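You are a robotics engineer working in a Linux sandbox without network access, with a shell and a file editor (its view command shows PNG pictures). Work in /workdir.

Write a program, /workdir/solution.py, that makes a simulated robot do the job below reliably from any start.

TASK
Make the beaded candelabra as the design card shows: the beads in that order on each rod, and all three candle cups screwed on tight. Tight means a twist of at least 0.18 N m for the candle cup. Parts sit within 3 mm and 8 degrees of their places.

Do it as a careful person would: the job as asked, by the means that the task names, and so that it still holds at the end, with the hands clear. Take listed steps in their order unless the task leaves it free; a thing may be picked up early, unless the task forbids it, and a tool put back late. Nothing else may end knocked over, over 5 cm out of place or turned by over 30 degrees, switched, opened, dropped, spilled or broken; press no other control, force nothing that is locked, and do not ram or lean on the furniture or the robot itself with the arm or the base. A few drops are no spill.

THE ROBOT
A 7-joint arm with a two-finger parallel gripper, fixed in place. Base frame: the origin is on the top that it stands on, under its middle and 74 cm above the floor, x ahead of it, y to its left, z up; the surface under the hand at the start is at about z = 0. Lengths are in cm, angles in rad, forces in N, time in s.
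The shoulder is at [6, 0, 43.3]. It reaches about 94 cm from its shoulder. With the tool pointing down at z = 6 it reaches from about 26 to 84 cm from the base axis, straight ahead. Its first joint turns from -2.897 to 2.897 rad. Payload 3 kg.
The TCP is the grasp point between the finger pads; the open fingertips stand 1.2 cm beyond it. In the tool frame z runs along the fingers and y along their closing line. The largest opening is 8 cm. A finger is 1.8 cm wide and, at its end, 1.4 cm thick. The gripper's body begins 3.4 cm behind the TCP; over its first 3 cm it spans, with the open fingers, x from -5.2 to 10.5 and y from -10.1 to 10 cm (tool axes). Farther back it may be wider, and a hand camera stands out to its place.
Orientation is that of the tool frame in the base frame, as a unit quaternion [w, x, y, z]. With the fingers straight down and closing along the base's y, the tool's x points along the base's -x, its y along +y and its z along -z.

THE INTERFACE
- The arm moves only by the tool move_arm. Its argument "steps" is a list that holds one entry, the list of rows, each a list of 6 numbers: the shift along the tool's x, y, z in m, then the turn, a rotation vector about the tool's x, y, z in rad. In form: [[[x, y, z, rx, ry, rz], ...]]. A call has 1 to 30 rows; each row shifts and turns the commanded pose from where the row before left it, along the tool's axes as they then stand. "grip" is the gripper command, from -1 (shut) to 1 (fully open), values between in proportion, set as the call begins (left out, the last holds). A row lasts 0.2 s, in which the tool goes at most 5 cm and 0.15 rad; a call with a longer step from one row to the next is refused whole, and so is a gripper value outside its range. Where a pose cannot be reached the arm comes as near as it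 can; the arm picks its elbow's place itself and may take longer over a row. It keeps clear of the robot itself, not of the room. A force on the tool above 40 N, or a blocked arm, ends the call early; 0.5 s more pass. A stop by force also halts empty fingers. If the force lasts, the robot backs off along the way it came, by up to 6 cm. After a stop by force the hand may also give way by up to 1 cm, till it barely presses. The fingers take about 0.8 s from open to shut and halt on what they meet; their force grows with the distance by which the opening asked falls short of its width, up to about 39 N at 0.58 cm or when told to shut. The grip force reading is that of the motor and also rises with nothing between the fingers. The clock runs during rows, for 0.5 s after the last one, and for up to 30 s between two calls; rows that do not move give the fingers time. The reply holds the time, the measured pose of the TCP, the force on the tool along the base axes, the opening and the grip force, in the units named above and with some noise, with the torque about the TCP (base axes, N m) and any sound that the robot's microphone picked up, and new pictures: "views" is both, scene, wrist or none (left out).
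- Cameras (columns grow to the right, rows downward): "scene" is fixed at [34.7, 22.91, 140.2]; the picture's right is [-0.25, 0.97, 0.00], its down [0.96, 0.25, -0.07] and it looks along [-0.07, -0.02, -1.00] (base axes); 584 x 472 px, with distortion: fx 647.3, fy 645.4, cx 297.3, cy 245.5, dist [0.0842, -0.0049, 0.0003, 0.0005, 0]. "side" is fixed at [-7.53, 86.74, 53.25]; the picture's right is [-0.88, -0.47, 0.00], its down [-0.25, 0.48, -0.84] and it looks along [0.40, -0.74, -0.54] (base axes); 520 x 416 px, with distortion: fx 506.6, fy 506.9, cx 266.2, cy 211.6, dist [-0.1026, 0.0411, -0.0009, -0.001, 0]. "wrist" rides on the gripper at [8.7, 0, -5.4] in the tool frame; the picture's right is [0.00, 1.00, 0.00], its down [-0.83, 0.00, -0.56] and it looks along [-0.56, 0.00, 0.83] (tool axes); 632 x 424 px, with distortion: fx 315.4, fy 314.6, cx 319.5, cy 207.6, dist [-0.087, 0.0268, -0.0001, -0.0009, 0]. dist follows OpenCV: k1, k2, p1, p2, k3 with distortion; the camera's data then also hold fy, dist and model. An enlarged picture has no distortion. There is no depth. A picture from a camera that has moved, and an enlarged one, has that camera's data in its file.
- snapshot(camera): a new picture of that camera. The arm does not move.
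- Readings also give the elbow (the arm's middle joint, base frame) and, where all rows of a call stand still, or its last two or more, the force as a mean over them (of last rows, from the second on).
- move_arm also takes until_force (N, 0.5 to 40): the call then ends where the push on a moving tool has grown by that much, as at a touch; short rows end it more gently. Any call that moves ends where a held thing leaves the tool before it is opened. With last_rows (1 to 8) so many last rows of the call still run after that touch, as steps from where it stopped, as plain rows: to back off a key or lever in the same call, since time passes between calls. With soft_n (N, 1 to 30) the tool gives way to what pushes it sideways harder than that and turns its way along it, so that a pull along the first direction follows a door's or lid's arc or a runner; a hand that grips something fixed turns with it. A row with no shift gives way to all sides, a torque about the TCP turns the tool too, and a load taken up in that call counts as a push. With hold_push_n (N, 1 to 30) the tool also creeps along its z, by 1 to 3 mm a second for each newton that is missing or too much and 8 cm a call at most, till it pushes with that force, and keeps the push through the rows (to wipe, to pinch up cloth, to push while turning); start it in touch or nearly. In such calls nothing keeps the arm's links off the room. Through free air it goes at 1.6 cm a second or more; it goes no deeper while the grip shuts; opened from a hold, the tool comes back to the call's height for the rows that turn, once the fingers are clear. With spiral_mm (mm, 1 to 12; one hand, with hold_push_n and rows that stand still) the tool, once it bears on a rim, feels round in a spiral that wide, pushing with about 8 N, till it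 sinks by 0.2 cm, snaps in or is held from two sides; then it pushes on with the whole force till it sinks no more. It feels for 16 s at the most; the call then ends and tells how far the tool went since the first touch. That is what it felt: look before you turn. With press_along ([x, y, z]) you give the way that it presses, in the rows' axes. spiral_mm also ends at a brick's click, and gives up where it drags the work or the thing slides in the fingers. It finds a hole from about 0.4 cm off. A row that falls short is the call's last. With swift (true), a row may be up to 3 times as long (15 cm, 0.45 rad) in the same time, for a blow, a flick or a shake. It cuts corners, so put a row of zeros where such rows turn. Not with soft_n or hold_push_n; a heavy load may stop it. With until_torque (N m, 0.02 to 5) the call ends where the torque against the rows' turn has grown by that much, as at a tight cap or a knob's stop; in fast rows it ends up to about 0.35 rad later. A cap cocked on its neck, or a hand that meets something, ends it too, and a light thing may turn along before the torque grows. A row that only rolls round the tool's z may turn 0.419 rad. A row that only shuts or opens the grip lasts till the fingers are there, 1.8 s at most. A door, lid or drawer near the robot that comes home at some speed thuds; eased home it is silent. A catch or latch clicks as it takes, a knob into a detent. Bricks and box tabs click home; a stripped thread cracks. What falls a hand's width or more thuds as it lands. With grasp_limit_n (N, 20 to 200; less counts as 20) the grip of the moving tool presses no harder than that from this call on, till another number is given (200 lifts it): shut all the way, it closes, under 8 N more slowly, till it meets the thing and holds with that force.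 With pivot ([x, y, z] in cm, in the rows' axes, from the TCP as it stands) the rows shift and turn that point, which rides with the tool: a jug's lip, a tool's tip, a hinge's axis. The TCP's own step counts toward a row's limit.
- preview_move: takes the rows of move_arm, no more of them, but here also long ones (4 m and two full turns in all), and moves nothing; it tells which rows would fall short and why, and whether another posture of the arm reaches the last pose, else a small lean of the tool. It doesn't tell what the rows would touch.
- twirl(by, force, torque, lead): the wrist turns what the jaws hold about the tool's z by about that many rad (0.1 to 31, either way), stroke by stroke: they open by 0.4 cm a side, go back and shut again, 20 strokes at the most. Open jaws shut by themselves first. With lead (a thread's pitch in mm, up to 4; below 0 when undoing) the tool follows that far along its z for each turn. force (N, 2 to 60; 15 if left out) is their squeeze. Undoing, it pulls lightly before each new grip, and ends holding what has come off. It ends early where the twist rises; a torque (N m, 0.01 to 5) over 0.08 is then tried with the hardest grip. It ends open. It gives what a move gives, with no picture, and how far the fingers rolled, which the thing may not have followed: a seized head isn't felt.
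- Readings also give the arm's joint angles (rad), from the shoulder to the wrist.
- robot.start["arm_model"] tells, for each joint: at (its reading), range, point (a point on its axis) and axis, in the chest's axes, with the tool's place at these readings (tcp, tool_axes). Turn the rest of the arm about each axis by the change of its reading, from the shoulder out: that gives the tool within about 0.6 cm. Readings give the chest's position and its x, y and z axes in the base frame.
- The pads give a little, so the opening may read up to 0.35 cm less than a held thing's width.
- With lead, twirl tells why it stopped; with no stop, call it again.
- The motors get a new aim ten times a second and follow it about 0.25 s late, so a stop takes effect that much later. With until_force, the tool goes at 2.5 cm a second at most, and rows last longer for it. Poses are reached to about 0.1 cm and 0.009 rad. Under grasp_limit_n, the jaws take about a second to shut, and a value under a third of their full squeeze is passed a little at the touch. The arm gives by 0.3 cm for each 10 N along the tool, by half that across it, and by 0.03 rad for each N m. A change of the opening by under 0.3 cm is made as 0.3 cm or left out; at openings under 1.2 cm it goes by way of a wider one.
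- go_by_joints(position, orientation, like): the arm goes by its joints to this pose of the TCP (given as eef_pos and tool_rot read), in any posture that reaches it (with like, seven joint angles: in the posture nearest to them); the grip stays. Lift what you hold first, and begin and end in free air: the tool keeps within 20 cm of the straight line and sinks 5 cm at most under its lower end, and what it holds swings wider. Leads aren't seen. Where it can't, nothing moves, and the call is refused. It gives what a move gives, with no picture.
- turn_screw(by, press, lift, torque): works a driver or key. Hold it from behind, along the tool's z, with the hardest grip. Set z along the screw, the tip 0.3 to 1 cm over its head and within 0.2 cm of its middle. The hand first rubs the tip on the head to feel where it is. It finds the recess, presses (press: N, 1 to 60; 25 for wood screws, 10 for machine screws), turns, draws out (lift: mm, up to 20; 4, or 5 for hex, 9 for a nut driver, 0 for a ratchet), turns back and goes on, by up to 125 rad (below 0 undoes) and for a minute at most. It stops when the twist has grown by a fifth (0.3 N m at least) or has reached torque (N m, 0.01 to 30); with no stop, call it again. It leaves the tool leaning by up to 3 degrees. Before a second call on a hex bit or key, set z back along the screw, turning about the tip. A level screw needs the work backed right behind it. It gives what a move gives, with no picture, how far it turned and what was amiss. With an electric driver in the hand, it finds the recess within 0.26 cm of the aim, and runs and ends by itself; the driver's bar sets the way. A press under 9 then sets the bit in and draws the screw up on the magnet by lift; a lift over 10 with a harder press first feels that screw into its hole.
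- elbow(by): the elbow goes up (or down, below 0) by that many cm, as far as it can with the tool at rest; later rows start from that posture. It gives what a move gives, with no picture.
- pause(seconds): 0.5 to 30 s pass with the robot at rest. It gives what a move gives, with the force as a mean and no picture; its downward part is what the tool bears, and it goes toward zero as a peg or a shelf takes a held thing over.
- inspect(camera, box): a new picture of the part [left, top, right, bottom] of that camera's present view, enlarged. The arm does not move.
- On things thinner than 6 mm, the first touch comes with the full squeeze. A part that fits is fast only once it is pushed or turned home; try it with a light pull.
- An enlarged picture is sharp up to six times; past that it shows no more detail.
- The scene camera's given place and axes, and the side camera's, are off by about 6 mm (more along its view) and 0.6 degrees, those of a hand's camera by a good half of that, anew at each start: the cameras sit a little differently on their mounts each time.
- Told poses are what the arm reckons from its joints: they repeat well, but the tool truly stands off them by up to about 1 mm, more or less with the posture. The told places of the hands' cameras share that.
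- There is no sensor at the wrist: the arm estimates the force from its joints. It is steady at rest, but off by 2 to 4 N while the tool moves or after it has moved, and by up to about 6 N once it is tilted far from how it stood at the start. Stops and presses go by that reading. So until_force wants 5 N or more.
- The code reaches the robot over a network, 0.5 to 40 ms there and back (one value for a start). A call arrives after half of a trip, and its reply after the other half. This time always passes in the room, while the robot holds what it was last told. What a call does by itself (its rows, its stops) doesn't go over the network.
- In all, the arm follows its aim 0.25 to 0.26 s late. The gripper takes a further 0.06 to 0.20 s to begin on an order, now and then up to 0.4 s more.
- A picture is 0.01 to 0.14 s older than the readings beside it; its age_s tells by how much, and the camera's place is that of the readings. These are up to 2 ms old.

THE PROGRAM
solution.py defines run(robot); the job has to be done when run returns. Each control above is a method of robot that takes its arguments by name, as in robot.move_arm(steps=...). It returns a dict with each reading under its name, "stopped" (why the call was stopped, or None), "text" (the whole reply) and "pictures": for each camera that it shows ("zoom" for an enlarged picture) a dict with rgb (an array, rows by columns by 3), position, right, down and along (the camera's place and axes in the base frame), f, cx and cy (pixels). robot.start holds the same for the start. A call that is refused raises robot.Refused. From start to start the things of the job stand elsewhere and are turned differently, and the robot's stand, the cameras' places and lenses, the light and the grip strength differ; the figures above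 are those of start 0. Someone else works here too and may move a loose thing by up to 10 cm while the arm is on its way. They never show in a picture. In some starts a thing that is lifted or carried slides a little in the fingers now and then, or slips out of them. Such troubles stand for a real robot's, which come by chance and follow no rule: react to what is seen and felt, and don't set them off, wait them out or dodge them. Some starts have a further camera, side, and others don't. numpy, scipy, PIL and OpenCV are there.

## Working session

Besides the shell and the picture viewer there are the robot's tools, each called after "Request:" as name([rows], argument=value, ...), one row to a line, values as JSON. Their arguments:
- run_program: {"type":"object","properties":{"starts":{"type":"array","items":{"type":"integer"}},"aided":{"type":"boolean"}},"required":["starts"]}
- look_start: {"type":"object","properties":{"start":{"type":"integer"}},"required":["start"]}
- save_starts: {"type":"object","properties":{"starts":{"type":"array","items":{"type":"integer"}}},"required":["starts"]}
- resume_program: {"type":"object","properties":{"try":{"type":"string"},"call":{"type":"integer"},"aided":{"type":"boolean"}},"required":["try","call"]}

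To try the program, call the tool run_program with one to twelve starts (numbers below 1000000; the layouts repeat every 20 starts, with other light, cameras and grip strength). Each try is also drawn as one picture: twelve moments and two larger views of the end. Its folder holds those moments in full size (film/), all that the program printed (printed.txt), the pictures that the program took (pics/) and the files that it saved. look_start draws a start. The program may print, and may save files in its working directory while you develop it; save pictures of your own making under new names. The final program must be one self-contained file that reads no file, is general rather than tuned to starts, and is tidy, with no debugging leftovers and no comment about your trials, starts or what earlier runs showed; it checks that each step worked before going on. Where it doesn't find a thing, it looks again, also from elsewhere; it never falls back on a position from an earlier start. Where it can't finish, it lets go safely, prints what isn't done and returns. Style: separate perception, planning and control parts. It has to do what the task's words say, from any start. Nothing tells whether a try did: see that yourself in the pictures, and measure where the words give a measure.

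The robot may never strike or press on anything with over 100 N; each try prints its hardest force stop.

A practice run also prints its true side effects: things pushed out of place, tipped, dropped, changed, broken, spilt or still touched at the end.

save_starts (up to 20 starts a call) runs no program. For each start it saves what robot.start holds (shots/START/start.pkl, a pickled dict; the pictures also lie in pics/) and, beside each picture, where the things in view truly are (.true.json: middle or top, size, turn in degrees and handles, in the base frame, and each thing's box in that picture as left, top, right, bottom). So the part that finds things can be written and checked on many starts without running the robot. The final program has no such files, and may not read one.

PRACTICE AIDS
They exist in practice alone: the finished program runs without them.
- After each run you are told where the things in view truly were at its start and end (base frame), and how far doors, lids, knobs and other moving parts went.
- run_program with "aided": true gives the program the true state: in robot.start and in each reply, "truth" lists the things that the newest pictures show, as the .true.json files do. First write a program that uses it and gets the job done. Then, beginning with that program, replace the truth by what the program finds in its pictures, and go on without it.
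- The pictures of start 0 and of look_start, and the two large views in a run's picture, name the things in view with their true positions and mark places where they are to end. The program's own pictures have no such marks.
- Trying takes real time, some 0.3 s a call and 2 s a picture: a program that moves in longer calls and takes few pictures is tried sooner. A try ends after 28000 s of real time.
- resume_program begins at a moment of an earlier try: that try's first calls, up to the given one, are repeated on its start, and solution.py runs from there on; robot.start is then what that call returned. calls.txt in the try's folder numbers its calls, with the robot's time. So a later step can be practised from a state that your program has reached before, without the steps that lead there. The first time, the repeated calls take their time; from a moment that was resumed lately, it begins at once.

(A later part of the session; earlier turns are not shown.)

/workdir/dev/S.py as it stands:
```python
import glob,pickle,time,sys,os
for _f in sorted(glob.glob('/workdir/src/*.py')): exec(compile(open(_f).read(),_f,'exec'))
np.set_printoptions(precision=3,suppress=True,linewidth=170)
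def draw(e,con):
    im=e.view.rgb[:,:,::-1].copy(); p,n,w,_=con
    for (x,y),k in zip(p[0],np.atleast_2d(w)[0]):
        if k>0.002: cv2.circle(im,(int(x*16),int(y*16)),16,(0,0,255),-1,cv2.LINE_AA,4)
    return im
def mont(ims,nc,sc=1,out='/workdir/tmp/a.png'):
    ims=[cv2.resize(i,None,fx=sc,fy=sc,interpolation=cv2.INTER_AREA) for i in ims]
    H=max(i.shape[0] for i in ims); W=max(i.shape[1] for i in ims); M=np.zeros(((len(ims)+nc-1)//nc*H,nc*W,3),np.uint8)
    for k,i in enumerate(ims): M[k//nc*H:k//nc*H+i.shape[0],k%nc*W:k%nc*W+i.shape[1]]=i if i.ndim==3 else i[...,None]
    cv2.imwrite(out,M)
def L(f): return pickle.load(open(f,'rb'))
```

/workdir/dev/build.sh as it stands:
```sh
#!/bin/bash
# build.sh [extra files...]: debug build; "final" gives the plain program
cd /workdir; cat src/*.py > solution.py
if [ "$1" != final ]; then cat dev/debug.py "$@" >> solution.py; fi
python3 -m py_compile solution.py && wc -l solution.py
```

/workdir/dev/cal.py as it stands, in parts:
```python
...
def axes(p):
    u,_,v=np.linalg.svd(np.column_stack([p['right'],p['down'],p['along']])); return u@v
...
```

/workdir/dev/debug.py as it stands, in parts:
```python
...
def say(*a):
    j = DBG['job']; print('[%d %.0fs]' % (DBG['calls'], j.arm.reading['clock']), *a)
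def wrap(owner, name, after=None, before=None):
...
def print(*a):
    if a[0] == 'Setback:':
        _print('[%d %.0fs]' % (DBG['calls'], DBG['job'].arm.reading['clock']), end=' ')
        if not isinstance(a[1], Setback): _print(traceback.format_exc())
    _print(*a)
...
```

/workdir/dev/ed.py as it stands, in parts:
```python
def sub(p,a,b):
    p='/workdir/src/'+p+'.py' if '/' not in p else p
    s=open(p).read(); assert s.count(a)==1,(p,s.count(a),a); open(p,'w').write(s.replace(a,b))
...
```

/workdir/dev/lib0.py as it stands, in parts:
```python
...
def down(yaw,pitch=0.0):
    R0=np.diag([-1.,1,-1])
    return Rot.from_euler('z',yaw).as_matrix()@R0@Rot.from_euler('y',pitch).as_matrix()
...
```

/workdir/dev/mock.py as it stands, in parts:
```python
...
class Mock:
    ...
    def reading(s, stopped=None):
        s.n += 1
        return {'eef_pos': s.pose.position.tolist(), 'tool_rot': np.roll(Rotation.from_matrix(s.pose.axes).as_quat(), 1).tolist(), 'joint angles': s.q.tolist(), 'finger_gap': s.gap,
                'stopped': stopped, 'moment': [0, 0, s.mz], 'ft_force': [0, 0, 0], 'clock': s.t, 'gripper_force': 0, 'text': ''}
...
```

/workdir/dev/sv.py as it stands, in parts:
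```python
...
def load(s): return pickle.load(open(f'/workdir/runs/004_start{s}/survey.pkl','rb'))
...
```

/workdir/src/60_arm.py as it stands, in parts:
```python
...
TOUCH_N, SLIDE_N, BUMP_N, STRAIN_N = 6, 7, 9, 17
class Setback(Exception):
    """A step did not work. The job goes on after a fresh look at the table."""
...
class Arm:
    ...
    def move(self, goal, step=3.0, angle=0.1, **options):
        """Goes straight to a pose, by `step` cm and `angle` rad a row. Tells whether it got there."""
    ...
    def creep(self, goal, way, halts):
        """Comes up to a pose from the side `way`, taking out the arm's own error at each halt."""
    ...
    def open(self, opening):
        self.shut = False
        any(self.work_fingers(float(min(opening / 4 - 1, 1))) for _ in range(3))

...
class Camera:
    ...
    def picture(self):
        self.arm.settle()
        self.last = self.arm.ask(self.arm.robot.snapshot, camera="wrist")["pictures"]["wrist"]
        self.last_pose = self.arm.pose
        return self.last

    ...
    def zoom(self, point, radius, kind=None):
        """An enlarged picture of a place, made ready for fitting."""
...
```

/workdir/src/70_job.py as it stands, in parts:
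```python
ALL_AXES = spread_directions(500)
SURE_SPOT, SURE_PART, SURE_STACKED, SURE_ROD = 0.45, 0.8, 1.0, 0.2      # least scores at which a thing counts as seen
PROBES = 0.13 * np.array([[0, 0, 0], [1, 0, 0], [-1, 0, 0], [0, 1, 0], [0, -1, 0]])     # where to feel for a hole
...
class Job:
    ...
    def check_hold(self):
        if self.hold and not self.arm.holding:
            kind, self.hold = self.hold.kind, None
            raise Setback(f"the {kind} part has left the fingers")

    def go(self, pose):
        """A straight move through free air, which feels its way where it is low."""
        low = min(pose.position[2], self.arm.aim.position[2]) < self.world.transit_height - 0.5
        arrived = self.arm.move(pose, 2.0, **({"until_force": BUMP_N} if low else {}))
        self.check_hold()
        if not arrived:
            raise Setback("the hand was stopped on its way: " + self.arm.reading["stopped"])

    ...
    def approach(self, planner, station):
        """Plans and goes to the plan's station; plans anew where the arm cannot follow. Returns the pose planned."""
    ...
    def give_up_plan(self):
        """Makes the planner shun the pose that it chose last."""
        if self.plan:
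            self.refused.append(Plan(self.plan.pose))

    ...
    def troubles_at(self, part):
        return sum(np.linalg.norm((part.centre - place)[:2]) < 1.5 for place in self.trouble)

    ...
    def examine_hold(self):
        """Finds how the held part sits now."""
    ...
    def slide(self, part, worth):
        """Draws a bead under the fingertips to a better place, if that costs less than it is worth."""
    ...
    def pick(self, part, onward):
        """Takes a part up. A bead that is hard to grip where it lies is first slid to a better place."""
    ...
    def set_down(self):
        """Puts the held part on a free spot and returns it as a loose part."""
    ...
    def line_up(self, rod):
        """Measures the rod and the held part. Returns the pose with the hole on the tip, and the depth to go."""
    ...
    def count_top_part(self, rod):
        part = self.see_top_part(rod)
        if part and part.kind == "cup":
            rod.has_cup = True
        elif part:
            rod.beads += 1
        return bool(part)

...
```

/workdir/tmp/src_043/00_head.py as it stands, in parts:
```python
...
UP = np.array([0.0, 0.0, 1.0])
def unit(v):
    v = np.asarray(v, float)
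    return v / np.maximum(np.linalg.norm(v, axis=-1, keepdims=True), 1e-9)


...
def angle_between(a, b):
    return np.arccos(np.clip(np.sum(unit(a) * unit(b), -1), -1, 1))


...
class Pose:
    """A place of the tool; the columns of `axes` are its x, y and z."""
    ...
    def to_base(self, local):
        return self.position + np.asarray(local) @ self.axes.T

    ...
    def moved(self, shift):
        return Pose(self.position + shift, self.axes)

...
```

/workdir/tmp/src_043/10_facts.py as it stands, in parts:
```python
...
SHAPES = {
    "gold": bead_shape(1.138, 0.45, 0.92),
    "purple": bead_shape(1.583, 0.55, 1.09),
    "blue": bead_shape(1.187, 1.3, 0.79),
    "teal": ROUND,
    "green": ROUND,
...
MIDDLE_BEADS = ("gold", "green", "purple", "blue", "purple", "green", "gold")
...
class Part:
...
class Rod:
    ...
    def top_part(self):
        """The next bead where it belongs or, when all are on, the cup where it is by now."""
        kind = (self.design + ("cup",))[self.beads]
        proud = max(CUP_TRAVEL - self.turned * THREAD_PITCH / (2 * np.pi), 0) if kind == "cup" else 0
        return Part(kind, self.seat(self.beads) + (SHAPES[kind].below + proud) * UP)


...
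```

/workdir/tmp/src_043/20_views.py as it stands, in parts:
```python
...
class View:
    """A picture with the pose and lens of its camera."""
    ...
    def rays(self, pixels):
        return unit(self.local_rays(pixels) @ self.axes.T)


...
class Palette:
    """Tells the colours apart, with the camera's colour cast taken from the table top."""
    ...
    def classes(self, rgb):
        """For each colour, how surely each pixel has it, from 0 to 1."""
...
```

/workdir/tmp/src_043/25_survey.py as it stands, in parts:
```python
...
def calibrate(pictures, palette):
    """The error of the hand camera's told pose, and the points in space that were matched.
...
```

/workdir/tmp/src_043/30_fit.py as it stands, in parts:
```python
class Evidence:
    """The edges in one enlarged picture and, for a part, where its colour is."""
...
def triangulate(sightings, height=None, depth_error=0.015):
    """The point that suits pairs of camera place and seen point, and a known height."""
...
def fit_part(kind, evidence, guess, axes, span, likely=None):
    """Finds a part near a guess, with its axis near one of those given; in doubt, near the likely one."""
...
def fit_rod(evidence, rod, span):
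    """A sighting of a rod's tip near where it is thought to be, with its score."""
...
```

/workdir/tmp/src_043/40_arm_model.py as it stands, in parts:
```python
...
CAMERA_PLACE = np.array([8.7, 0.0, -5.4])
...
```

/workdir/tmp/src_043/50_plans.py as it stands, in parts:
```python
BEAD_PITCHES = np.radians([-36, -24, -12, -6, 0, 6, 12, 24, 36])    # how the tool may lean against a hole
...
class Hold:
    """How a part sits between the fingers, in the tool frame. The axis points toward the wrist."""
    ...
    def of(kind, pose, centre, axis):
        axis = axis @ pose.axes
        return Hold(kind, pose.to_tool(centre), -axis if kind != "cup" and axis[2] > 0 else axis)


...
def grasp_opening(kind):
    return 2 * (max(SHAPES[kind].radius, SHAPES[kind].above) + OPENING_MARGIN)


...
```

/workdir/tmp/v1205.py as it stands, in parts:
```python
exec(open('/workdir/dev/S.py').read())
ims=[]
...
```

View /workdir/runs/043_start4011/film.png

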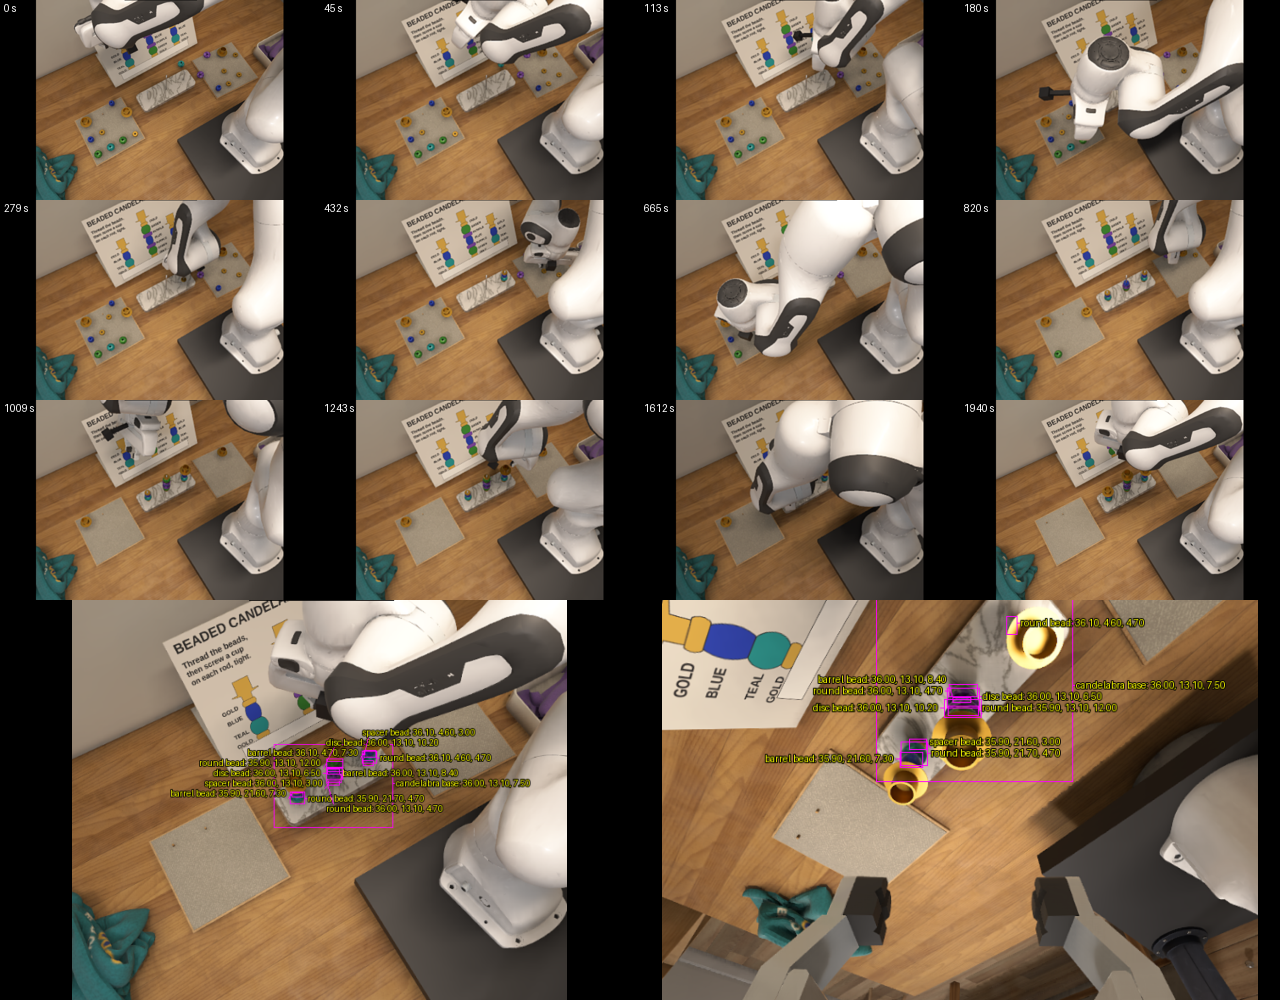

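```bash
cd /workdir; cat dev/ed.py; cat tmp/x_one.py; cat > tmp/e44.py <<'E'
import sys; sys.path.insert(0,'/workdir/dev')
from ed import sub
sub('70_job','''                if self.unchecked:
                    self.count_top_part(self.unchecked)
                    self.unchecked = None
''','''                if self.unchecked and not self.count_top_part(self.unchecked):
                    self.clear_tip(self.unchecked)
                self.unchecked = None
''')
sub('70_job','''    def pick(self, part, onward):
        """Takes a part up. A bead that is hard to grip where it lies is first slid to a better place."""
        misses = slides = 0
''','''    def pick(self, part, onward, slides=2):
        """Takes a part up. A bead that is hard to grip where it lies is first slid to a better place."""
        misses = 0
''')
sub('70_job','''and slides < 2 and self.slide(part, cost - 2):
                slides += 1
''','''and slides and self.slide(part, cost - 2):
                slides -= 1
''')
sub('70_job','''    def put_on_rod(self, rod):
        """Lowers the held part till the rod is so deep in its hole that it stays on."""
        arm, enough = self.arm, 0.3 if self.hold.kind == "cup" else 0.5
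        for _ in range(3):
            onto, depth = self.line_up(rod)
            for probe in PROBES @ onto.axes.T * [1, 1, 0]:
                self.go(onto.moved(probe + 2.5 * UP))
                arm.creep(onto.moved(probe), UP, (1.5, 0.5, -depth))
                self.check_hold()
                if onto.position[2] - arm.pose.position[2] > enough:
                    return
            self.go(arm.aim.moved(4 * UP))
            self.give_up_plan()
        raise Setback(f"the {self.hold.kind} part does not go on the {rod.name} rod")
''','''    def feel_for_hole(self, onto, depth):
        """Lowers the held part at a pose and round it till the rod enters. Returns how deep it went, if it did."""
        arm = self.arm
        for probe in PROBES @ onto.axes.T * [1, 1, 0]:
            self.go(onto.moved(probe + 2.5 * UP))
            arm.creep(onto.moved(probe), UP, (1.5, 0.5, -depth))
            self.check_hold()
            sunk = onto.position[2] - arm.pose.position[2]
            if sunk > (0.3 if self.hold.kind == "cup" else 0.5):
                return sunk
        return None

    def sits_straight(self, rod):
        """Whether the held bead is still upright, with the tip inside its hole."""
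        self.examine_hold()
        pose, hold = self.arm.pose, self.hold
        return angle_between(pose.axes @ hold.axis, UP) < 0.15 and pose.to_base(hold.mouth)[2] < rod.tip[2] - 0.3

    def put_on_rod(self, rod):
        """Lowers the held part till the rod is so deep in its hole that it stays on."""
        for _ in range(3):
            sunk = self.feel_for_hole(*self.line_up(rod))
            if sunk and (sunk > 1.0 or self.hold.kind == "cup" or self.sits_straight(rod)):
                return
            self.go(self.arm.aim.moved(4 * UP))
            self.give_up_plan()
        raise Setback(f"the {self.hold.kind} part does not go on the {rod.name} rod")
''')
sub('70_job','''    def add_part(self, rod):
''','''    def clear_tip(self, rod):
        """If the rod's next bead has caught on its tip, takes it off and puts it down."""
        kind = rod.top_part.kind
        if kind == "cup":
            return
        place = rod.tip + (SHAPES[kind].below - 0.3) * UP
        self.approach(partial(plan_look, self.world, place), lambda pose: pose)
        fit = fit_part(kind, [self.camera.zoom(place, SHAPES[kind].widest + 1.0, kind)], place, ALL_AXES[:80], 0.6)
        if fit.score > SURE_PART and np.linalg.norm(fit.centre - place) < 0.8:
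            part = Part(kind, fit.centre, fit.score, fit.axis)
            self.world.parts.append(part)
            self.pick(part, np.zeros(len(BEAD_PITCHES)), slides=0)
            self.examine_hold()
            self.set_down()

    def add_part(self, rod):
''')
E
python3 tmp/e44.py; diff <(cat tmp/src_043/*.py) <(cat src/*.py) | grep -c '^[<>]'; sed -n 150,269p src/25_survey.py
```

```text
def sub(p,a,b):
    p='/workdir/src/'+p+'.py' if '/' not in p else p
    s=open(p).read(); assert s.count(a)==1,(p,s.count(a),a); open(p,'w').write(s.replace(a,b))
def between(p,a,b,new):
    p='/workdir/src/'+p+'.py' if '/' not in p else p
    s=open(p).read(); i=s.index(a); j=s.index(b,i) if b else len(s); open(p,'w').write(s[:i]+new+s[j:])


def work(j):
    j.let_go(); j.survey()
    b = j.world.base.centre
    rod = j.rods[0]
    for _ in range(5):
        try:
            while rod.beads < len(rod.design): j.add_part(rod)
            if not rod.has_cup: j.add_part(rod)
            j.tighten(rod); return
        except Setback as e:
            print('Setback:', e); j.let_go(); j.survey()
            if j.unchecked: j.count_top_part(j.unchecked); j.unchecked = None
Job.work = work
Job.left_to_do = lambda j: []
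60
    parts = []
    for kind, colour in {**low, **high}.items():
        shape = SHAPES[kind]
        radius = shape.widest
        ring = disc(radius + 1.3).astype(np.float32)
        spot = np.pad(disc(radius - 0.2), (len(ring) - len(disc(radius - 0.2))) // 2).astype(np.float32)
        ring -= np.pad(disc(radius + 0.55), (len(ring) - len(disc(radius + 0.55))) // 2)
        kernel = spot / spot.sum() - 1.6 * ring / ring.sum()
        score = np.where(on_base, cv2.filter2D(raised[kind], -1, kernel), cv2.filter2D(colour, -1, kernel))
        score[barred] = 0
        for at in zip(*np.nonzero((score > 0.13) & (score == cv2.dilate(score, disc(radius * 1.3))))):
            floor = max([s.top for s in [base, *mats] if s.outside(GRID[at]) < 0], default=0.0)
            parts.append(Part(kind, np.append(GRID[at], floor + shape.below), float(score[at])))
    parts.sort(key=lambda p: -p.score)
    return [p for i, p in enumerate(parts) if not any(
        p.kind in ("gold", "cup") and q.kind in ("gold", "cup") and np.linalg.norm((p.centre - q.centre)[:2]) < 2
        for q in parts[:i])]


@dataclass
class Card:
    """The leaning design card: a point of its foot, its level axes, its slope and its extent."""
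    foot: np.ndarray
    back: np.ndarray
    slope: float
    sides: tuple
    top: float

    @property
    def depth(self):
        return self.top / self.slope

    def beside(self, xy):
        """How far points lie beyond the card's left or right edge; negative between them."""
        sideways = (xy - self.foot) @ [-self.back[1], self.back[0]]
        return np.maximum(self.sides[0] - sideways, sideways - self.sides[1])

    def covers(self, xy, ahead=0.0):
        """Whether points lie under or behind the card, or up to so far ahead of it."""
        return (self.beside(xy) < 0) & ((xy - self.foot) @ self.back > -ahead)

    def distance(self, points):
        face = (points[..., 2] - (points[..., :2] - self.foot) @ self.back * self.slope) / np.hypot(1, self.slope)
        return np.maximum(np.maximum(face, points[..., 2] - self.top), self.beside(points[..., :2]))


def find_card(points):
    """The sloping plane that holds most of the matched points above the parts."""
    points, rng, best = points[points[:, 2] > 3.5], np.random.default_rng(0), np.zeros(0, bool)
    for _ in range(300 if len(points) > 40 else 0):
        a, b, c = points[rng.choice(len(points), 3, replace=False)]
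        normal = unit(np.cross(b - a, c - a))
        near = np.abs((points - a) @ normal) < 0.3
        if 0.2 < abs(normal[2]) < 0.85 and near.sum() > best.sum():
            best = near
    if best.sum() < 40:
        return None
    points = points[best]
    middle = points.mean(0)
    normal = np.linalg.svd(points - middle, full_matrices=False)[2][2]
    back = unit(-normal[:2] * np.sign(normal[2]))
    slope = np.linalg.norm(normal[:2]) / abs(normal[2])
    sideways = (points - middle)[:, :2] @ [-back[1], back[0]]
    return Card(middle[:2] - back * middle[2] / slope, back, slope,
                tuple(np.percentile(sideways, [1, 99]) + [-4, 4]), max(np.percentile(points[:, 2], 99) + 3, 26))


def map_clutter(survey, slabs, parts, card):
    """Heights of all that is neither table, slab nor part, carved out by the rays that reach those."""
    known = (STAND.outside(GRID) < 7) | np.any([slab.outside(GRID) < 0.3 for slab in slabs], 0)
    if card:
        known |= card.covers(GRID, 3.5) & ~card.covers(GRID, -card.depth)
    grounds = []
    for view, classes in zip(survey.views, survey.classes):
        ground = (np.maximum(classes["wood"], classes["gold"]) > 127).astype(np.uint8)
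        for slab in slabs:
            sideways = np.array([-slab.along[1], slab.along[0]])
            corners = np.array([[*(slab.centre + a * slab.along * slab.size[0] + b * sideways * slab.size[1]), z]
                                for a in np.linspace(-0.5, 0.5, 5) for b in np.linspace(-0.5, 0.5, 5)
                                for z in (0, slab.top)])
            corners = corners[view.depth(corners) > 0.5 * np.linalg.norm(corners - view.origin, axis=1)]
            if len(corners):
                cv2.fillConvexPoly(ground, cv2.convexHull(np.rint(view.project(corners)).astype(np.int32)), 1)
        for part in parts:
            if view.depth(part.centre) > 10:
                cv2.circle(ground, tuple(int(v) for v in view.project(part.centre)),
                           int(1.25 * SHAPES[part.kind].radius * view.focal[0] / view.depth(part.centre)), 1, -1)
        grounds.append(cv2.morphologyEx(ground, cv2.MORPH_OPEN, np.ones((5, 5), np.uint8)))

    def solid(height):
        free = shown = 0
        for view, ground in zip(survey.views, grounds):
            pixels, inside = survey.plane(view, height, 2)
            free, shown = free + inside * cv2.remap(ground, pixels, None, cv2.INTER_NEAREST), shown + inside
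        return (free < np.where(shown > 8, 2, 1)), shown

    footprint = cv2.morphologyEx(solid(0.3)[0].astype(np.uint8), cv2.MORPH_OPEN, np.ones((3, 3), np.uint8))
    near = cv2.dilate(footprint, disc(1.0)) > 0
    heights, standing = np.where(footprint, 1.0, 0.0).astype(np.float32), footprint > 0
    for level in np.arange(1.0, HIGHEST_SEEN):
        filled, shown = solid(level)
        standing = filled & near & (cv2.dilate(standing.astype(np.uint8), np.ones((3, 3), np.uint8)) > 0) \
            & (standing | (shown > 2) & (level < 13))
        heights[standing] = level + 1
    heights = np.where(known, 0, cv2.resize(heights, None, fx=2, fy=2, interpolation=cv2.INTER_NEAREST))
    return np.where(find_walls(heights, card), WALL_HEIGHT, heights).astype(np.float32)


def find_walls(heights, card):
    """Broad stretches that show no top or lie behind the card, and that the hand has not passed over."""
    def grown(mask, reach):
        return cv2.distanceTransform((~mask).astype(np.uint8), cv2.DIST_L2, 5) * CELL <= reach

    topless = heights >= HIGHEST_SEEN
    if card:
        topless |= ((GRID - card.foot) @ card.back > card.depth) & (card.beside(GRID) < 12)
    cores = ~grown(~grown(np.pad(topless, 80, constant_values=True), 3), 17)
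    return grown(cores, 14)[80:-80, 80:-80] & (np.linalg.norm(GRID - SHOULDER[:2], axis=-1) > SURVEY_SWEEP)
```

```bash
cd /workdir; cat > tmp/e45.py <<'E'
import sys; sys.path.insert(0,'/workdir/dev')
from ed import sub
sub('70_job','''            try:
                self.pick(part, onward)
            except Setback:
                self.trouble.append(part.centre)
                raise
            self.examine_hold()
            if self.hold.threadable:
''','''            self.take(part, onward)
            if self.hold.threadable:
''')
sub('70_job','''    def glance(self, part, onward):
''','''    def take(self, part, onward, slides=2):
        """Picks a part up and finds how it sits between the fingers."""
        try:
            self.pick(part, onward, slides)
        except Setback:
            self.trouble.append(part.centre)
            raise
        self.examine_hold()

    def glance(self, part, onward):
''')
sub('70_job','def pick(self, part, onward, slides=2):','def pick(self, part, onward, slides):')
sub('70_job','''        if fit.score > SURE_PART and np.linalg.norm(fit.centre - place) < 0.8:
            part = Part(kind, fit.centre, fit.score, fit.axis)
            self.world.parts.append(part)
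            self.pick(part, np.zeros(len(BEAD_PITCHES)), slides=0)
            self.examine_hold()
            self.set_down()
''','''        part = Part(kind, fit.centre, fit.score, fit.axis)
        if part.score > SURE_STACKED and np.linalg.norm(part.centre - place) < 0.8 and self.troubles_at(part) < 3:
            self.world.parts.append(part)
            self.take(part, np.zeros(len(BEAD_PITCHES)), slides=0)
            self.set_down()
''')
E
python3 tmp/e45.py; cat > tmp/t1205.py <<'E'
exec(open('/workdir/dev/S.py').read())
import json
D='runs/043_start1205/pics/'
def P(n):
    d=json.load(open(D+n+'.json')); d['rgb']=cv2.imread(D+n+'.png')[:,:,::-1].copy(); return d
pics=[P(os.path.basename(f)[:-4]) for f in sorted(glob.glob(D+'0??_wrist.png'))[1:]]
pal=Palette([p['rgb'] for p in pics]); mount,_=calibrate(pics,pal); print(repr(mount),pal.cast)
rod=Rod('m',MIDDLE_BEADS,np.array([35.0,14.0,15.1]))
s=[]
for n in ('511','514'):
    v=View(P(n+'_zoom'),mount); r=v.rays([[v.rgb.shape[1]/2,v.rgb.shape[0]/2]])[0]; c=v.origin+r*(14.5-v.origin[2])/r[2]; rod.tip[:2]=c[:2]
    si,sc=fit_rod(Evidence(v,rod.tip),rod,0.7); s.append(si); print(c,sc)
tip=triangulate(s,15.1,1.0); print('tip',tip)
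place=tip+(0.45-0.3)*UP
for n in ('642','648','660','672'):
    v=View(P(n+'_zoom'),mount); e=Evidence(v,place,pal.classes(v.rgb)['gold'])
    f=fit_part('gold',[e],place,ALL_AXES[:80],0.6); print(n,f.score,f.centre-place,f.axis)
for n in ('505','517'):
    v=View(P(n+'_zoom'),mount); v0=View(P(n+'_zoom'))
    C=np.column_stack([[0,1,0],[-0.83,0,-0.56],[-0.56,0,0.83]]); u,_,w=np.linalg.svd(C); C=u@w
    A=v0.axes@C.T; pose=Pose(v0.origin-A@CAMERA_PLACE,A); c=pose.to_base([0,0,0.8])
    e=Evidence(v,c,pal.classes(v.rgb)['gold']); f=fit_part('gold',[e],c,ALL_AXES[:250],0.6); h=Hold.of('gold',pose,f.centre,f.axis); print(n,f.score,h)
E
python3 tmp/t1205.py
```

```text
array([-0.137,  0.005, -0.448,  0.002,  0.003,  0.007]) (np.float32(-0.026091874), np.float32(-0.005868286))
[34.544 14.165 14.5  ] 0.4377169547815664
[34.643 14.184 14.5  ] 0.4198876156583019
tip [34.619 14.136 15.121]
642 2.345449164309201 [ 0.083  0.006 -0.17 ] [ 0.511 -0.004  0.86 ]
648 2.205262233327215 [ 0.018 -0.006 -0.081] [ 0.517 -0.013  0.856]
660 2.2488199084521083 [ 0.087 -0.176 -0.176] [ 0.558 -0.048  0.829]
672 2.2418226072133236 [ 0.103 -0.055 -0.121] [0.516 0.012 0.856]
505 2.176673914642447 Hold(kind='gold', centre=array([0.058, 0.028, 0.909]), axis=array([ 0.108,  0.007, -0.994]))
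517 2.334870966784646 Hold(kind='gold', centre=array([0.093, 0.023, 1.091]), axis=array([ 0.103, -0.012, -0.995]))
```

```bash
cd /workdir; cat > tmp/x_hang.py <<'E'


class Stop(Exception): pass
_work = Job.work
def work(j):
    j.camera.mount = np.array([-0.137, 0.005, -0.448, 0.002, 0.003, 0.007])
    j.camera.palette = Palette.__new__(Palette); j.camera.palette.cast = (-0.026, -0.006)
    j.arm.shut = True
    j.camera.picture()
    j.hold = Hold('gold', np.array([0.093, 0.023, 1.091]), unit([0.103, -0.012, -0.995]))
    rod = j.rods[1]; rod.tip[:2] = 34.619, 14.136
    j.rods[0].beads = j.rods[2].beads = 4
    say('at', j.arm.pose.position, 'sunk', 15.12 - j.arm.pose.to_base(j.hold.mouth)[2], j.arm.reading['finger_gap'], j.arm.robot.start['stopped'])
    try: say('STRAIGHT', j.sits_straight(rod))
    except Setback as e: print('Setback:', e)
    j.arm.open(grasp_opening('gold') + 0.3); j.hold = None
    j.arm.move(j.arm.aim.moved(2.5 * UP), 0.5)
    j.unchecked = rod
    try: _work(j)
    except Stop: pass
def _added(r, j, rod): raise Stop
wrap(Job, 'add_part', _added)
Job.work = work
E
cat >> dev/debug.py <<'E'
wrap(Job, 'sits_straight', lambda r, j, rod: say('STRAIGHT?', r, 'tilt %.2f' % angle_between(j.arm.pose.axes @ j.hold.axis, UP), 'in %.2f' % (rod.tip[2] - j.arm.pose.to_base(j.hold.mouth)[2])))
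E
bash dev/build.sh tmp/x_hang.py
```

```text
2262 solution.py
```

Request:
resume_program(try="043_start1205", call=474)

```text
start 1205: the program ran to its end; ended at 659 s after 136 calls; force stops 0; side effects: none; picture: runs/044_start1205/film.png
truly, at the start (base frame, cm): candelabra base middle [34.5, 14.1, 7.5], turned -114.0 degrees; spacer bead middle [31.5, 42.0, 1.3], turned -84.0 degrees; round bead middle [26.5, 43.6, 2.1], turned 130.0 degrees; barrel bead middle [35.0, 48.0, 2.1], turned -137.0 degrees; spacer bead middle [32.1, 34.3, 1.3], turned 76.0 degrees; spacer bead middle [26.7, -16.9, 1.3], turned 94.0 degrees; round bead middle [29.8, -22.2, 2.1], turned -118.0 degrees; barrel bead middle [25.9, -6.6, 2.1], turned 174.0 degrees; spacer bead middle [41.6, -9.3, 1.3], turned 169.0 degrees; spacer bead middle [41.3, -21.6, 1.3], turned 119.0 degrees; round bead middle [18.0, 50.3, 1.3], turned -139.0 degrees; disc bead middle [25.8, -11.5, 1.4], turned 22.0 degrees; barrel bead middle [39.5, 33.2, 2.1], turned -121.0 degrees; disc bead middle [33.8, -11.9, 1.4], turned -29.0 degrees; round bead middle [27.7, 35.5, 2.1], turned -79.0 degrees; spacer bead middle [33.4, -2.1, 0.5], turned 63.0 degrees
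truly, at the end (base frame, cm): candelabra base middle [34.5, 14.1, 7.5], turned -114.0 degrees; spacer bead middle [38.0, 21.8, 3.1], turned -86.0 degrees; round bead middle [31.1, 6.3, 4.8], turned 0.0 degrees; barrel bead middle [35.0, 48.0, 2.1], turned -137.0 degrees; spacer bead middle [31.1, 6.3, 9.1], turned 114.0 degrees; spacer bead middle [26.7, -16.9, 1.3], turned 94.0 degrees; round bead middle [38.0, 21.8, 4.8], turned 5.0 degrees; barrel bead middle [38.0, 21.8, 7.3], turned -17.0 degrees; spacer bead middle [38.1, 21.8, 9.1], turned -142.0 degrees; spacer bead middle [34.5, 14.1, 3.1], turned -159.0 degrees; round bead middle [18.0, 50.3, 1.3], turned -139.0 degrees; disc bead middle [25.8, -11.5, 1.4], turned 22.0 degrees; barrel bead middle [31.0, 6.3, 7.3], turned -120.0 degrees; disc bead middle [33.8, -11.9, 1.4], turned -29.0 degrees; round bead middle [34.5, 14.1, 4.8], turned 135.0 degrees; spacer bead middle [31.0, 6.4, 3.1], turned 73.0 degrees
 -0.99] gap 2.82
[125 645s] creep False left [-0.    0.07 -0.15] of -2.60 F [-0.1, 2.6, 0.3] tilt 0.003
[129 652s] creep True left [-0.02  0.03 -2.57] of -2.60 F [0.3, 1.5, -1.9] tilt 0.003
[134 657s] d010 fit green n1 c [34.61 14.15  4.55] d [-0.01 -0.02 -0.2 ] ax [-0.   -0.03  1.  ] sc 1.60 0.1s
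Not done: the cup of the first outer rod is not on; the middle rod lacks the beads purple, blue, purple, green, gold; the cup of the middle rod is not on; the cup of the second outer rod is not on
                                                                                                                                                                                                                                                                                                                                                                                                                                                                                                                                                                                                                                                                                                                                                                                                                                                                                                                                                                                                                                                                                                                                                                                                                                                                                                                                                                                                                                                                                                                                                                                                                                                                                                                                                                                                                                                                                                                                                                                                                                                                                END
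```

```bash
cd /workdir; cut -c1-250 runs/044_start1205/printed.txt
```

```text
[2 535s] at [34.77 14.1  16.04] sunk 0.6060858254756631 2.14 stopped in row 8: the force on the tool changed by as much as was asked; the commanded pose now lies on the row's line, as far along as the tool got
[4 536s] d001 fit gold n1 c [34.83 14.16 15.02] d [0.27 0.05 0.06] ax [0.51 0.01 0.86] sc 1.28 0.3s
[4 536s] hold [-0.17  0.08  1.01] [-0.42 -0.   -0.91] was [0.09 0.02 1.09] [ 0.1  -0.01 -0.99] gap 2.14
[4 536s] STRAIGHT? False tilt 0.54 in 0.47
[4 536s] STRAIGHT False
[5 536s] !! move_arm [34.77, 14.1, 16.03] [-1.0, 0.9, -1.6] 3.44 ['heard: thud']
[82 594s] base [34.51 14.1 ] 65.9 sc 0.80 mount [-0.13  0.   -0.42  0.    0.    0.01] purple(26,-12)0.98 gold(27,-17)0.97 green(28,36)0.97 cup(42,-16)0.96 purple(34,-12)0.95 green(18,50)0.92 cup(41,41)0.91 blue(35,48)0.91 cup(41,48)0.87 gold(26,71)0.
[82 594s] plan_look [34.51 14.1  20.1 ] yaw 120 pitch 0 roll 0 cost 1.1 q [-0.4 -0.2  1.   3.   0.5  0.3 -2. ] 0.1s
[88 604s] d003 fit gold n1 c [34.45 14.1   3.05] d [-0.06 -0.   -0.  ] ax [ 0.02 -0.04  1.  ] sc 2.04 0.1s
[88 604s] ==== fetch green middle
[88 604s] onward [0.9 0.7 0.7 0.6 0.6 0.4 0.4 0.6 0.4]
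[89 607s] plan_grasp [27.73 35.52  2.4 ] yaw 145 pitch 5 roll 0 cost 0.5 q [ 1.2  0.1 -0.2  2.7 -0.2  0.3 -1.3] 0.0s
[95 612s] d004 fit green n1 c [27.5  35.63  1.87] d [-0.25  0.13 -0.18] ax [0.01 0.02 1.  ] sc 1.92 0.4s
[95 612s] plan_grasp [27.52 35.62  2.39] yaw 145 pitch 5 roll 0 cost 0.4 q [ 1.3  0.1 -0.2  2.7 -0.2  0.3 -1.3] 0.0s
[96 614s] plan_grasp [27.52 35.62  2.39] yaw 145 pitch 5 roll 0 cost 0.4 q [ 1.3  0.1 -0.2  2.7 -0.2  0.3 -1.3] 0.0s
[100 620s] d005 fit green n2 c [27.54 35.61  2.09] d [-0.01  0.01  0.05] ax [-0.  0.  1.] sc 2.02 0.4s
[100 620s] plan_grasp [27.5  35.64  2.41] yaw 145 pitch 5 roll 0 cost 0.4 q [ 1.1  0.1 -0.1  2.7 -0.2  0.4 -1.3] 0.0s
[103 624s] creep True left [ 0.02  0.01 -0.07] of 0.00 F [-1.0, 0.2, -0.7] tilt 0.006
[109 631s] d006 fit green n1 c [27.55 35.61 18.87] d [0.04 0.01 0.01] ax [ 0.01 -0.01  1.  ] sc 1.82 0.3s
[109 631s] hold [ 0.02 -0.02  0.24] [ 0.1   0.   -0.99] was [-0.    0.    0.28] [ 0.08  0.   -1.  ] gap 2.82
[109 631s] plan_threading [34.55 14.13 13.98] yaw -0 pitch 6 roll 0 cost 0.3 q [ 0.4 -0.2  0.1  2.9  0.1  0.5  0.3] 0.0s
[109 631s] plan_threading [34.55 14.13 13.98] yaw -0 pitch 6 roll 0 cost 0.3 q [ 0.4 -0.2  0.1  2.9  0.1  0.5  0.3] 0.0s
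[116 637s] d007 rod [34.63 14.17 15.1 ] sc 0.41 free 
[119 639s] d008 rod [34.62 14.17 15.1 ] sc 0.45 free [34.63 14.17 15.09]
[121 640s] d009 fit green n1 c [35.16 12.7  20.28] d [ 0.    0.07 -0.05] ax [ 0.   -0.01  1.  ] sc 1.75 0.2s
[121 640s] hold [0.03 0.05 0.27] [ 0.1  -0.01 -1.  ] was [ 0.02 -0.02  0.24] [ 0.1   0.   -0.99] gap 2.82
[125 645s] creep False left [-0.    0.07 -0.15] of -2.60 F [-0.1, 2.6, 0.3] tilt 0.003
[129 652s] creep True left [-0.02  0.03 -2.57] of -2.60 F [0.3, 1.5, -1.9] tilt 0.003
[134 657s] d010 fit green n1 c [34.61 14.15  4.55] d [-0.01 -0.02 -0.2 ] ax [-0.   -0.03  1.  ] sc 1.60 0.1s
Not done: the cup of the first outer rod is not on; the middle rod lacks the beads purple, blue, purple, green, gold; the cup of the middle rod is not on; the cup of the second outer rod is not on
                                                                                                                                                                                                                                                          
```

```bash
cd /workdir; cat > tmp/x_hang2.py <<'E'


class Stop(Exception): pass
_work = Job.work
def work(j):
    rod = j.rods[1]
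    j.rods[0].beads = j.rods[2].beads = 4
    j.arm.open(grasp_opening('gold') + 0.3); j.hold = None
    j.arm.move(j.arm.aim.moved(2.5 * UP), 2.0, until_force=BUMP_N)
    j.unchecked = rod
    try: _work(j)
    except Stop: pass
def _added(r, j, rod): raise Stop
wrap(Job, 'add_part', _added)
Job.work = work
E
bash dev/build.sh tmp/x_hang2.py
```

```text
2254 solution.py
```

Request:
resume_program(try="043_start1205", call=474)

```text
start 1205: the program ran to its end; ended at 701 s after 170 calls; force stops 0; side effects: none; picture: runs/045_start1205/film.png
truly, at the start (base frame, cm): candelabra base middle [34.5, 14.1, 7.5], turned -114.0 degrees; spacer bead middle [31.5, 42.0, 1.3], turned -84.0 degrees; round bead middle [26.5, 43.6, 2.1], turned 130.0 degrees; barrel bead middle [35.0, 48.0, 2.1], turned -137.0 degrees; spacer bead middle [32.1, 34.3, 1.3], turned 76.0 degrees; spacer bead middle [26.7, -16.9, 1.3], turned 94.0 degrees; round bead middle [29.8, -22.2, 2.1], turned -118.0 degrees; barrel bead middle [25.9, -6.6, 2.1], turned 174.0 degrees; spacer bead middle [41.6, -9.3, 1.3], turned 169.0 degrees; spacer bead middle [41.3, -21.6, 1.3], turned 119.0 degrees; round bead middle [18.0, 50.3, 1.3], turned -139.0 degrees; disc bead middle [25.8, -11.5, 1.4], turned 22.0 degrees; barrel bead middle [39.5, 33.2, 2.1], turned -121.0 degrees; disc bead middle [33.8, -11.9, 1.4], turned -29.0 degrees; round bead middle [27.7, 35.5, 2.1], turned -79.0 degrees; spacer bead middle [33.4, -2.1, 0.5], turned 63.0 degrees
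truly, at the end (base frame, cm): candelabra base middle [34.5, 14.1, 7.5], turned -114.0 degrees; spacer bead middle [38.0, 21.8, 3.1], turned -86.0 degrees; round bead middle [31.1, 6.3, 4.8], turned 0.0 degrees; barrel bead middle [35.0, 48.0, 2.1], turned -137.0 degrees; spacer bead middle [31.1, 6.3, 9.1], turned 114.0 degrees; spacer bead middle [26.7, -16.9, 1.3], turned 94.0 degrees; round bead middle [38.0, 21.8, 4.8], turned 5.0 degrees; barrel bead middle [38.0, 21.8, 7.3], turned -17.0 degrees; spacer bead middle [38.1, 21.8, 9.1], turned -142.0 degrees; spacer bead middle [34.6, 14.1, 3.1], turned 1.0 degrees; round bead middle [18.0, 50.3, 1.3], turned -139.0 degrees; disc bead middle [25.8, -11.5, 1.4], turned 22.0 degrees; barrel bead middle [31.0, 6.3, 7.3], turned -120.0 degrees; disc bead middle [33.8, -11.9, 1.4], turned -29.0 degrees; round bead middle [27.7, 35.5, 2.1], turned -79.0 degrees; spacer bead middle [31.0, 6.4, 3.1], turned 73.0 degrees
.  ] gap 2.13
[163 695s] creep True left [-0.02  0.07 -2.54] of -2.60 F [-1.8, 1.2, -0.1] tilt 0.006
[164 695s] !! move_arm [34.58, 14.05, 13.87] [-1.5, 1.3, 0.1] 3.42 ['heard: thud']
[168 699s] d013 fit gold n1 c [34.65 14.1   2.86] d [ 0.07  0.02 -0.19] ax [-0.07  0.03  1.  ] sc 1.69 0.1s
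Not done: the cup of the first outer rod is not on; the middle rod lacks the beads green, purple, blue, purple, green, gold; the cup of the middle rod is not on; the cup of the second outer rod is not on
                                                                                                                                                                                                                                                                                                                                                                                                                                                                                                                                                                                                                                                                                                                                                                                                                                                                                                                                                                                                                                                                                                                                                                                                                                                                                                                                                                                                                                                                                                                                                                                                                                                                                                                                                                                                                                                                                                                                                                                                                                                                                END
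```

```bash
cd /workdir; cut -c1-250 runs/045_start1205/printed.txt
```

```text
[78 593s] base [34.51 14.1 ] 65.8 sc 0.81 mount [-0.15 -0.03 -0.45  0.    0.    0.01] purple(26,-12)0.98 gold(27,-17)0.97 green(28,36)0.96 cup(42,-16)0.95 purple(34,-12)0.94 green(18,50)0.92 cup(41,41)0.91 blue(35,48)0.91 cup(41,48)0.87 gold(27,71)0.
[78 593s] plan_look [34.51 14.1  20.1 ] yaw 120 pitch 0 roll 0 cost 1.1 q [-0.4 -0.2  1.   3.   0.5  0.3 -2. ] 0.1s
[84 603s] d002 fit gold n1 c [34.69 13.88  3.02] d [ 0.18 -0.21 -0.03] ax [-0.14 -0.23  0.96] sc -0.11 0.1s
[84 603s] plan_look [34.51 14.1  20.1 ] yaw 60 pitch 0 roll 0 cost 1.0 q [-0.4 -0.2  1.   3.   0.5  0.3 -0.9] 0.0s
[90 608s] d003 fit gold n1 c [34.64 13.96 15.2 ] d [ 0.13 -0.14 -0.05] ax [ 0.53 -0.02  0.85] sc 2.19 0.2s
[91 610s] plan_grasp [35.06 13.94 15.93] yaw -2 pitch 30 roll 0 cost 0.7 q [0.3 0.1 0.1 2.6 0.2 0.9 0.2] 0.0s
[97 615s] d004 fit gold n1 c [34.64 14.15 15.17] d [ 0.    0.19 -0.03] ax [ 0.51 -0.    0.86] sc 2.30 0.4s
[97 615s] plan_grasp [35.   14.15 15.94] yaw -0 pitch 25 roll -0 cost 0.4 q [0.4 0.1 0.  2.7 0.2 0.8 0.2] 0.0s
[98 616s] plan_grasp [35.07 14.15 15.9 ] yaw -0 pitch 30 roll -0 cost 0.6 q [0.2 0.1 0.2 2.6 0.2 0.9 0.2] 0.0s
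[102 618s] d005 fit gold n2 c [34.64 14.15 15.19] d [-0.   -0.    0.02] ax [ 0.5  -0.01  0.86] sc 2.37 0.4s
[102 618s] plan_grasp [35.06 14.14 15.93] yaw -1 pitch 30 roll -0 cost 0.5 q [0.2 0.1 0.1 2.6 0.2 0.9 0.2] 0.0s
[105 622s] creep True left [ 0.01 -0.02  0.06] of 0.00 F [0.7, 0.8, 0.0] tilt 0.005
[111 628s] d006 fit gold n1 c [34.55 14.15 19.12] d [-0.02  0.04 -0.01] ax [0.46 0.01 0.89] sc 2.26 0.3s
[111 628s] hold [-0.01  0.03  0.93] [ 0.05  0.02 -1.  ] was [-0.02  0.    0.91] [-0.01 -0.   -1.  ] gap 2.14
[111 628s] plan_set_down [28.01 42.97  2.23] yaw 45 pitch 0 roll 0 cost 1.0 q [ 1.1  0.3 -0.   2.5  0.   0.4  0.3] 0.0s
[117 640s] creep True left [ 0.01 -0.02  0.07] of 0.00 F [0.5, 1.8, 0.0] tilt 0.004
[120 644s] ==== fetch gold middle
[120 644s] onward [0.6 0.8 0.8 0.6 0.5 0.2 0.2 0.4 0.3]
[121 645s] plan_grasp [28.01 42.98  2.1 ] yaw -135 pitch 0 roll 0 cost 0.8 q [ 1.1  0.3 -0.   2.5  0.   0.4 -2.8] 0.0s
[129 654s] d007 fit gold n1 c [28.11 43.    1.36] d [0.1  0.02 0.11] ax [ 0.03 -0.    1.  ] sc 2.25 0.4s
[129 654s] plan_grasp [28.08 42.97  2.1 ] yaw -135 pitch 0 roll 0 cost 0.7 q [ 1.1  0.3  0.   2.5 -0.   0.4 -2.8] 0.0s
[130 655s] plan_grasp [28.08 42.97  2.1 ] yaw -135 pitch 0 roll 0 cost 0.7 q [ 1.1  0.3  0.   2.5 -0.   0.4 -2.8] 0.0s
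[134 661s] d008 fit gold n2 c [28.1  43.02  1.36] d [0.01 0.05 0.1 ] ax [0.03 0.01 1.  ] sc 2.29 0.4s
[134 661s] plan_grasp [28.06 42.98  2.12] yaw -135 pitch 0 roll 0 cost 0.7 q [ 1.1  0.3  0.   2.5 -0.   0.4 -2.8] 0.0s
[137 666s] creep False left [-0.01 -0.04 -0.01] of 0.00 F [0.4, 0.5, -0.2] tilt 0.002
[144 673s] d009 fit gold n1 c [28.23 43.03 18.27] d [0.13 0.14 0.06] ax [0.01 0.01 1.  ] sc 2.14 0.3s
[144 673s] hold [ 0.09 -0.01  0.9 ] [ 0.02 -0.   -1.  ] was [0.04 0.   0.92] [ 0. -0. -1.] gap 2.13
[144 673s] plan_threading [34.59 14.03 13.85] yaw -45 pitch 1 roll -0 cost 0.6 q [ 0.5 -0.2 -0.   3.   0.   0.4  1.2] 0.0s
[144 673s] plan_threading [34.59 14.03 13.85] yaw -45 pitch 1 roll -0 cost 0.6 q [ 0.5 -0.2 -0.   3.   0.   0.4  1.2] 0.0s
[154 685s] d010 rod [34.59 14.06 15.1 ] sc 0.40 free 
[157 687s] d011 rod [34.6  14.08 15.1 ] sc 0.42 free [34.57 14.1  15.16]
[159 688s] d012 fit gold n1 c [33.56 13.07 19.74] d [0.06 0.03 0.05] ax [0.01 0.01 1.  ] sc 2.26 0.2s
[159 688s] hold [0.06 0.05 0.85] [ 0.02  0.01 -1.  ] was [ 0.09 -0.01  0.9 ] [ 0.02 -0.   -1.  ] gap 2.13
[163 695s] creep True left [-0.02  0.07 -2.54] of -2.60 F [-1.8, 1.2, -0.1] tilt 0.006
[164 695s] !! move_arm [34.58, 14.05, 13.87] [-1.5, 1.3, 0.1] 3.42 ['heard: thud']
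[168 699s] d013 fit gold n1 c [34.65 14.1   2.86] d [ 0.07  0.02 -0.19] ax [-0.07  0.03  1.  ] sc 1.69 0.1s
Not done: the cup of the first outer rod is not on; the middle rod lacks the beads green, purple, blue, purple, green, gold; the cup of the middle rod is not on; the cup of the second outer rod is not on
                                                                                                                                                                                                                                                          
```

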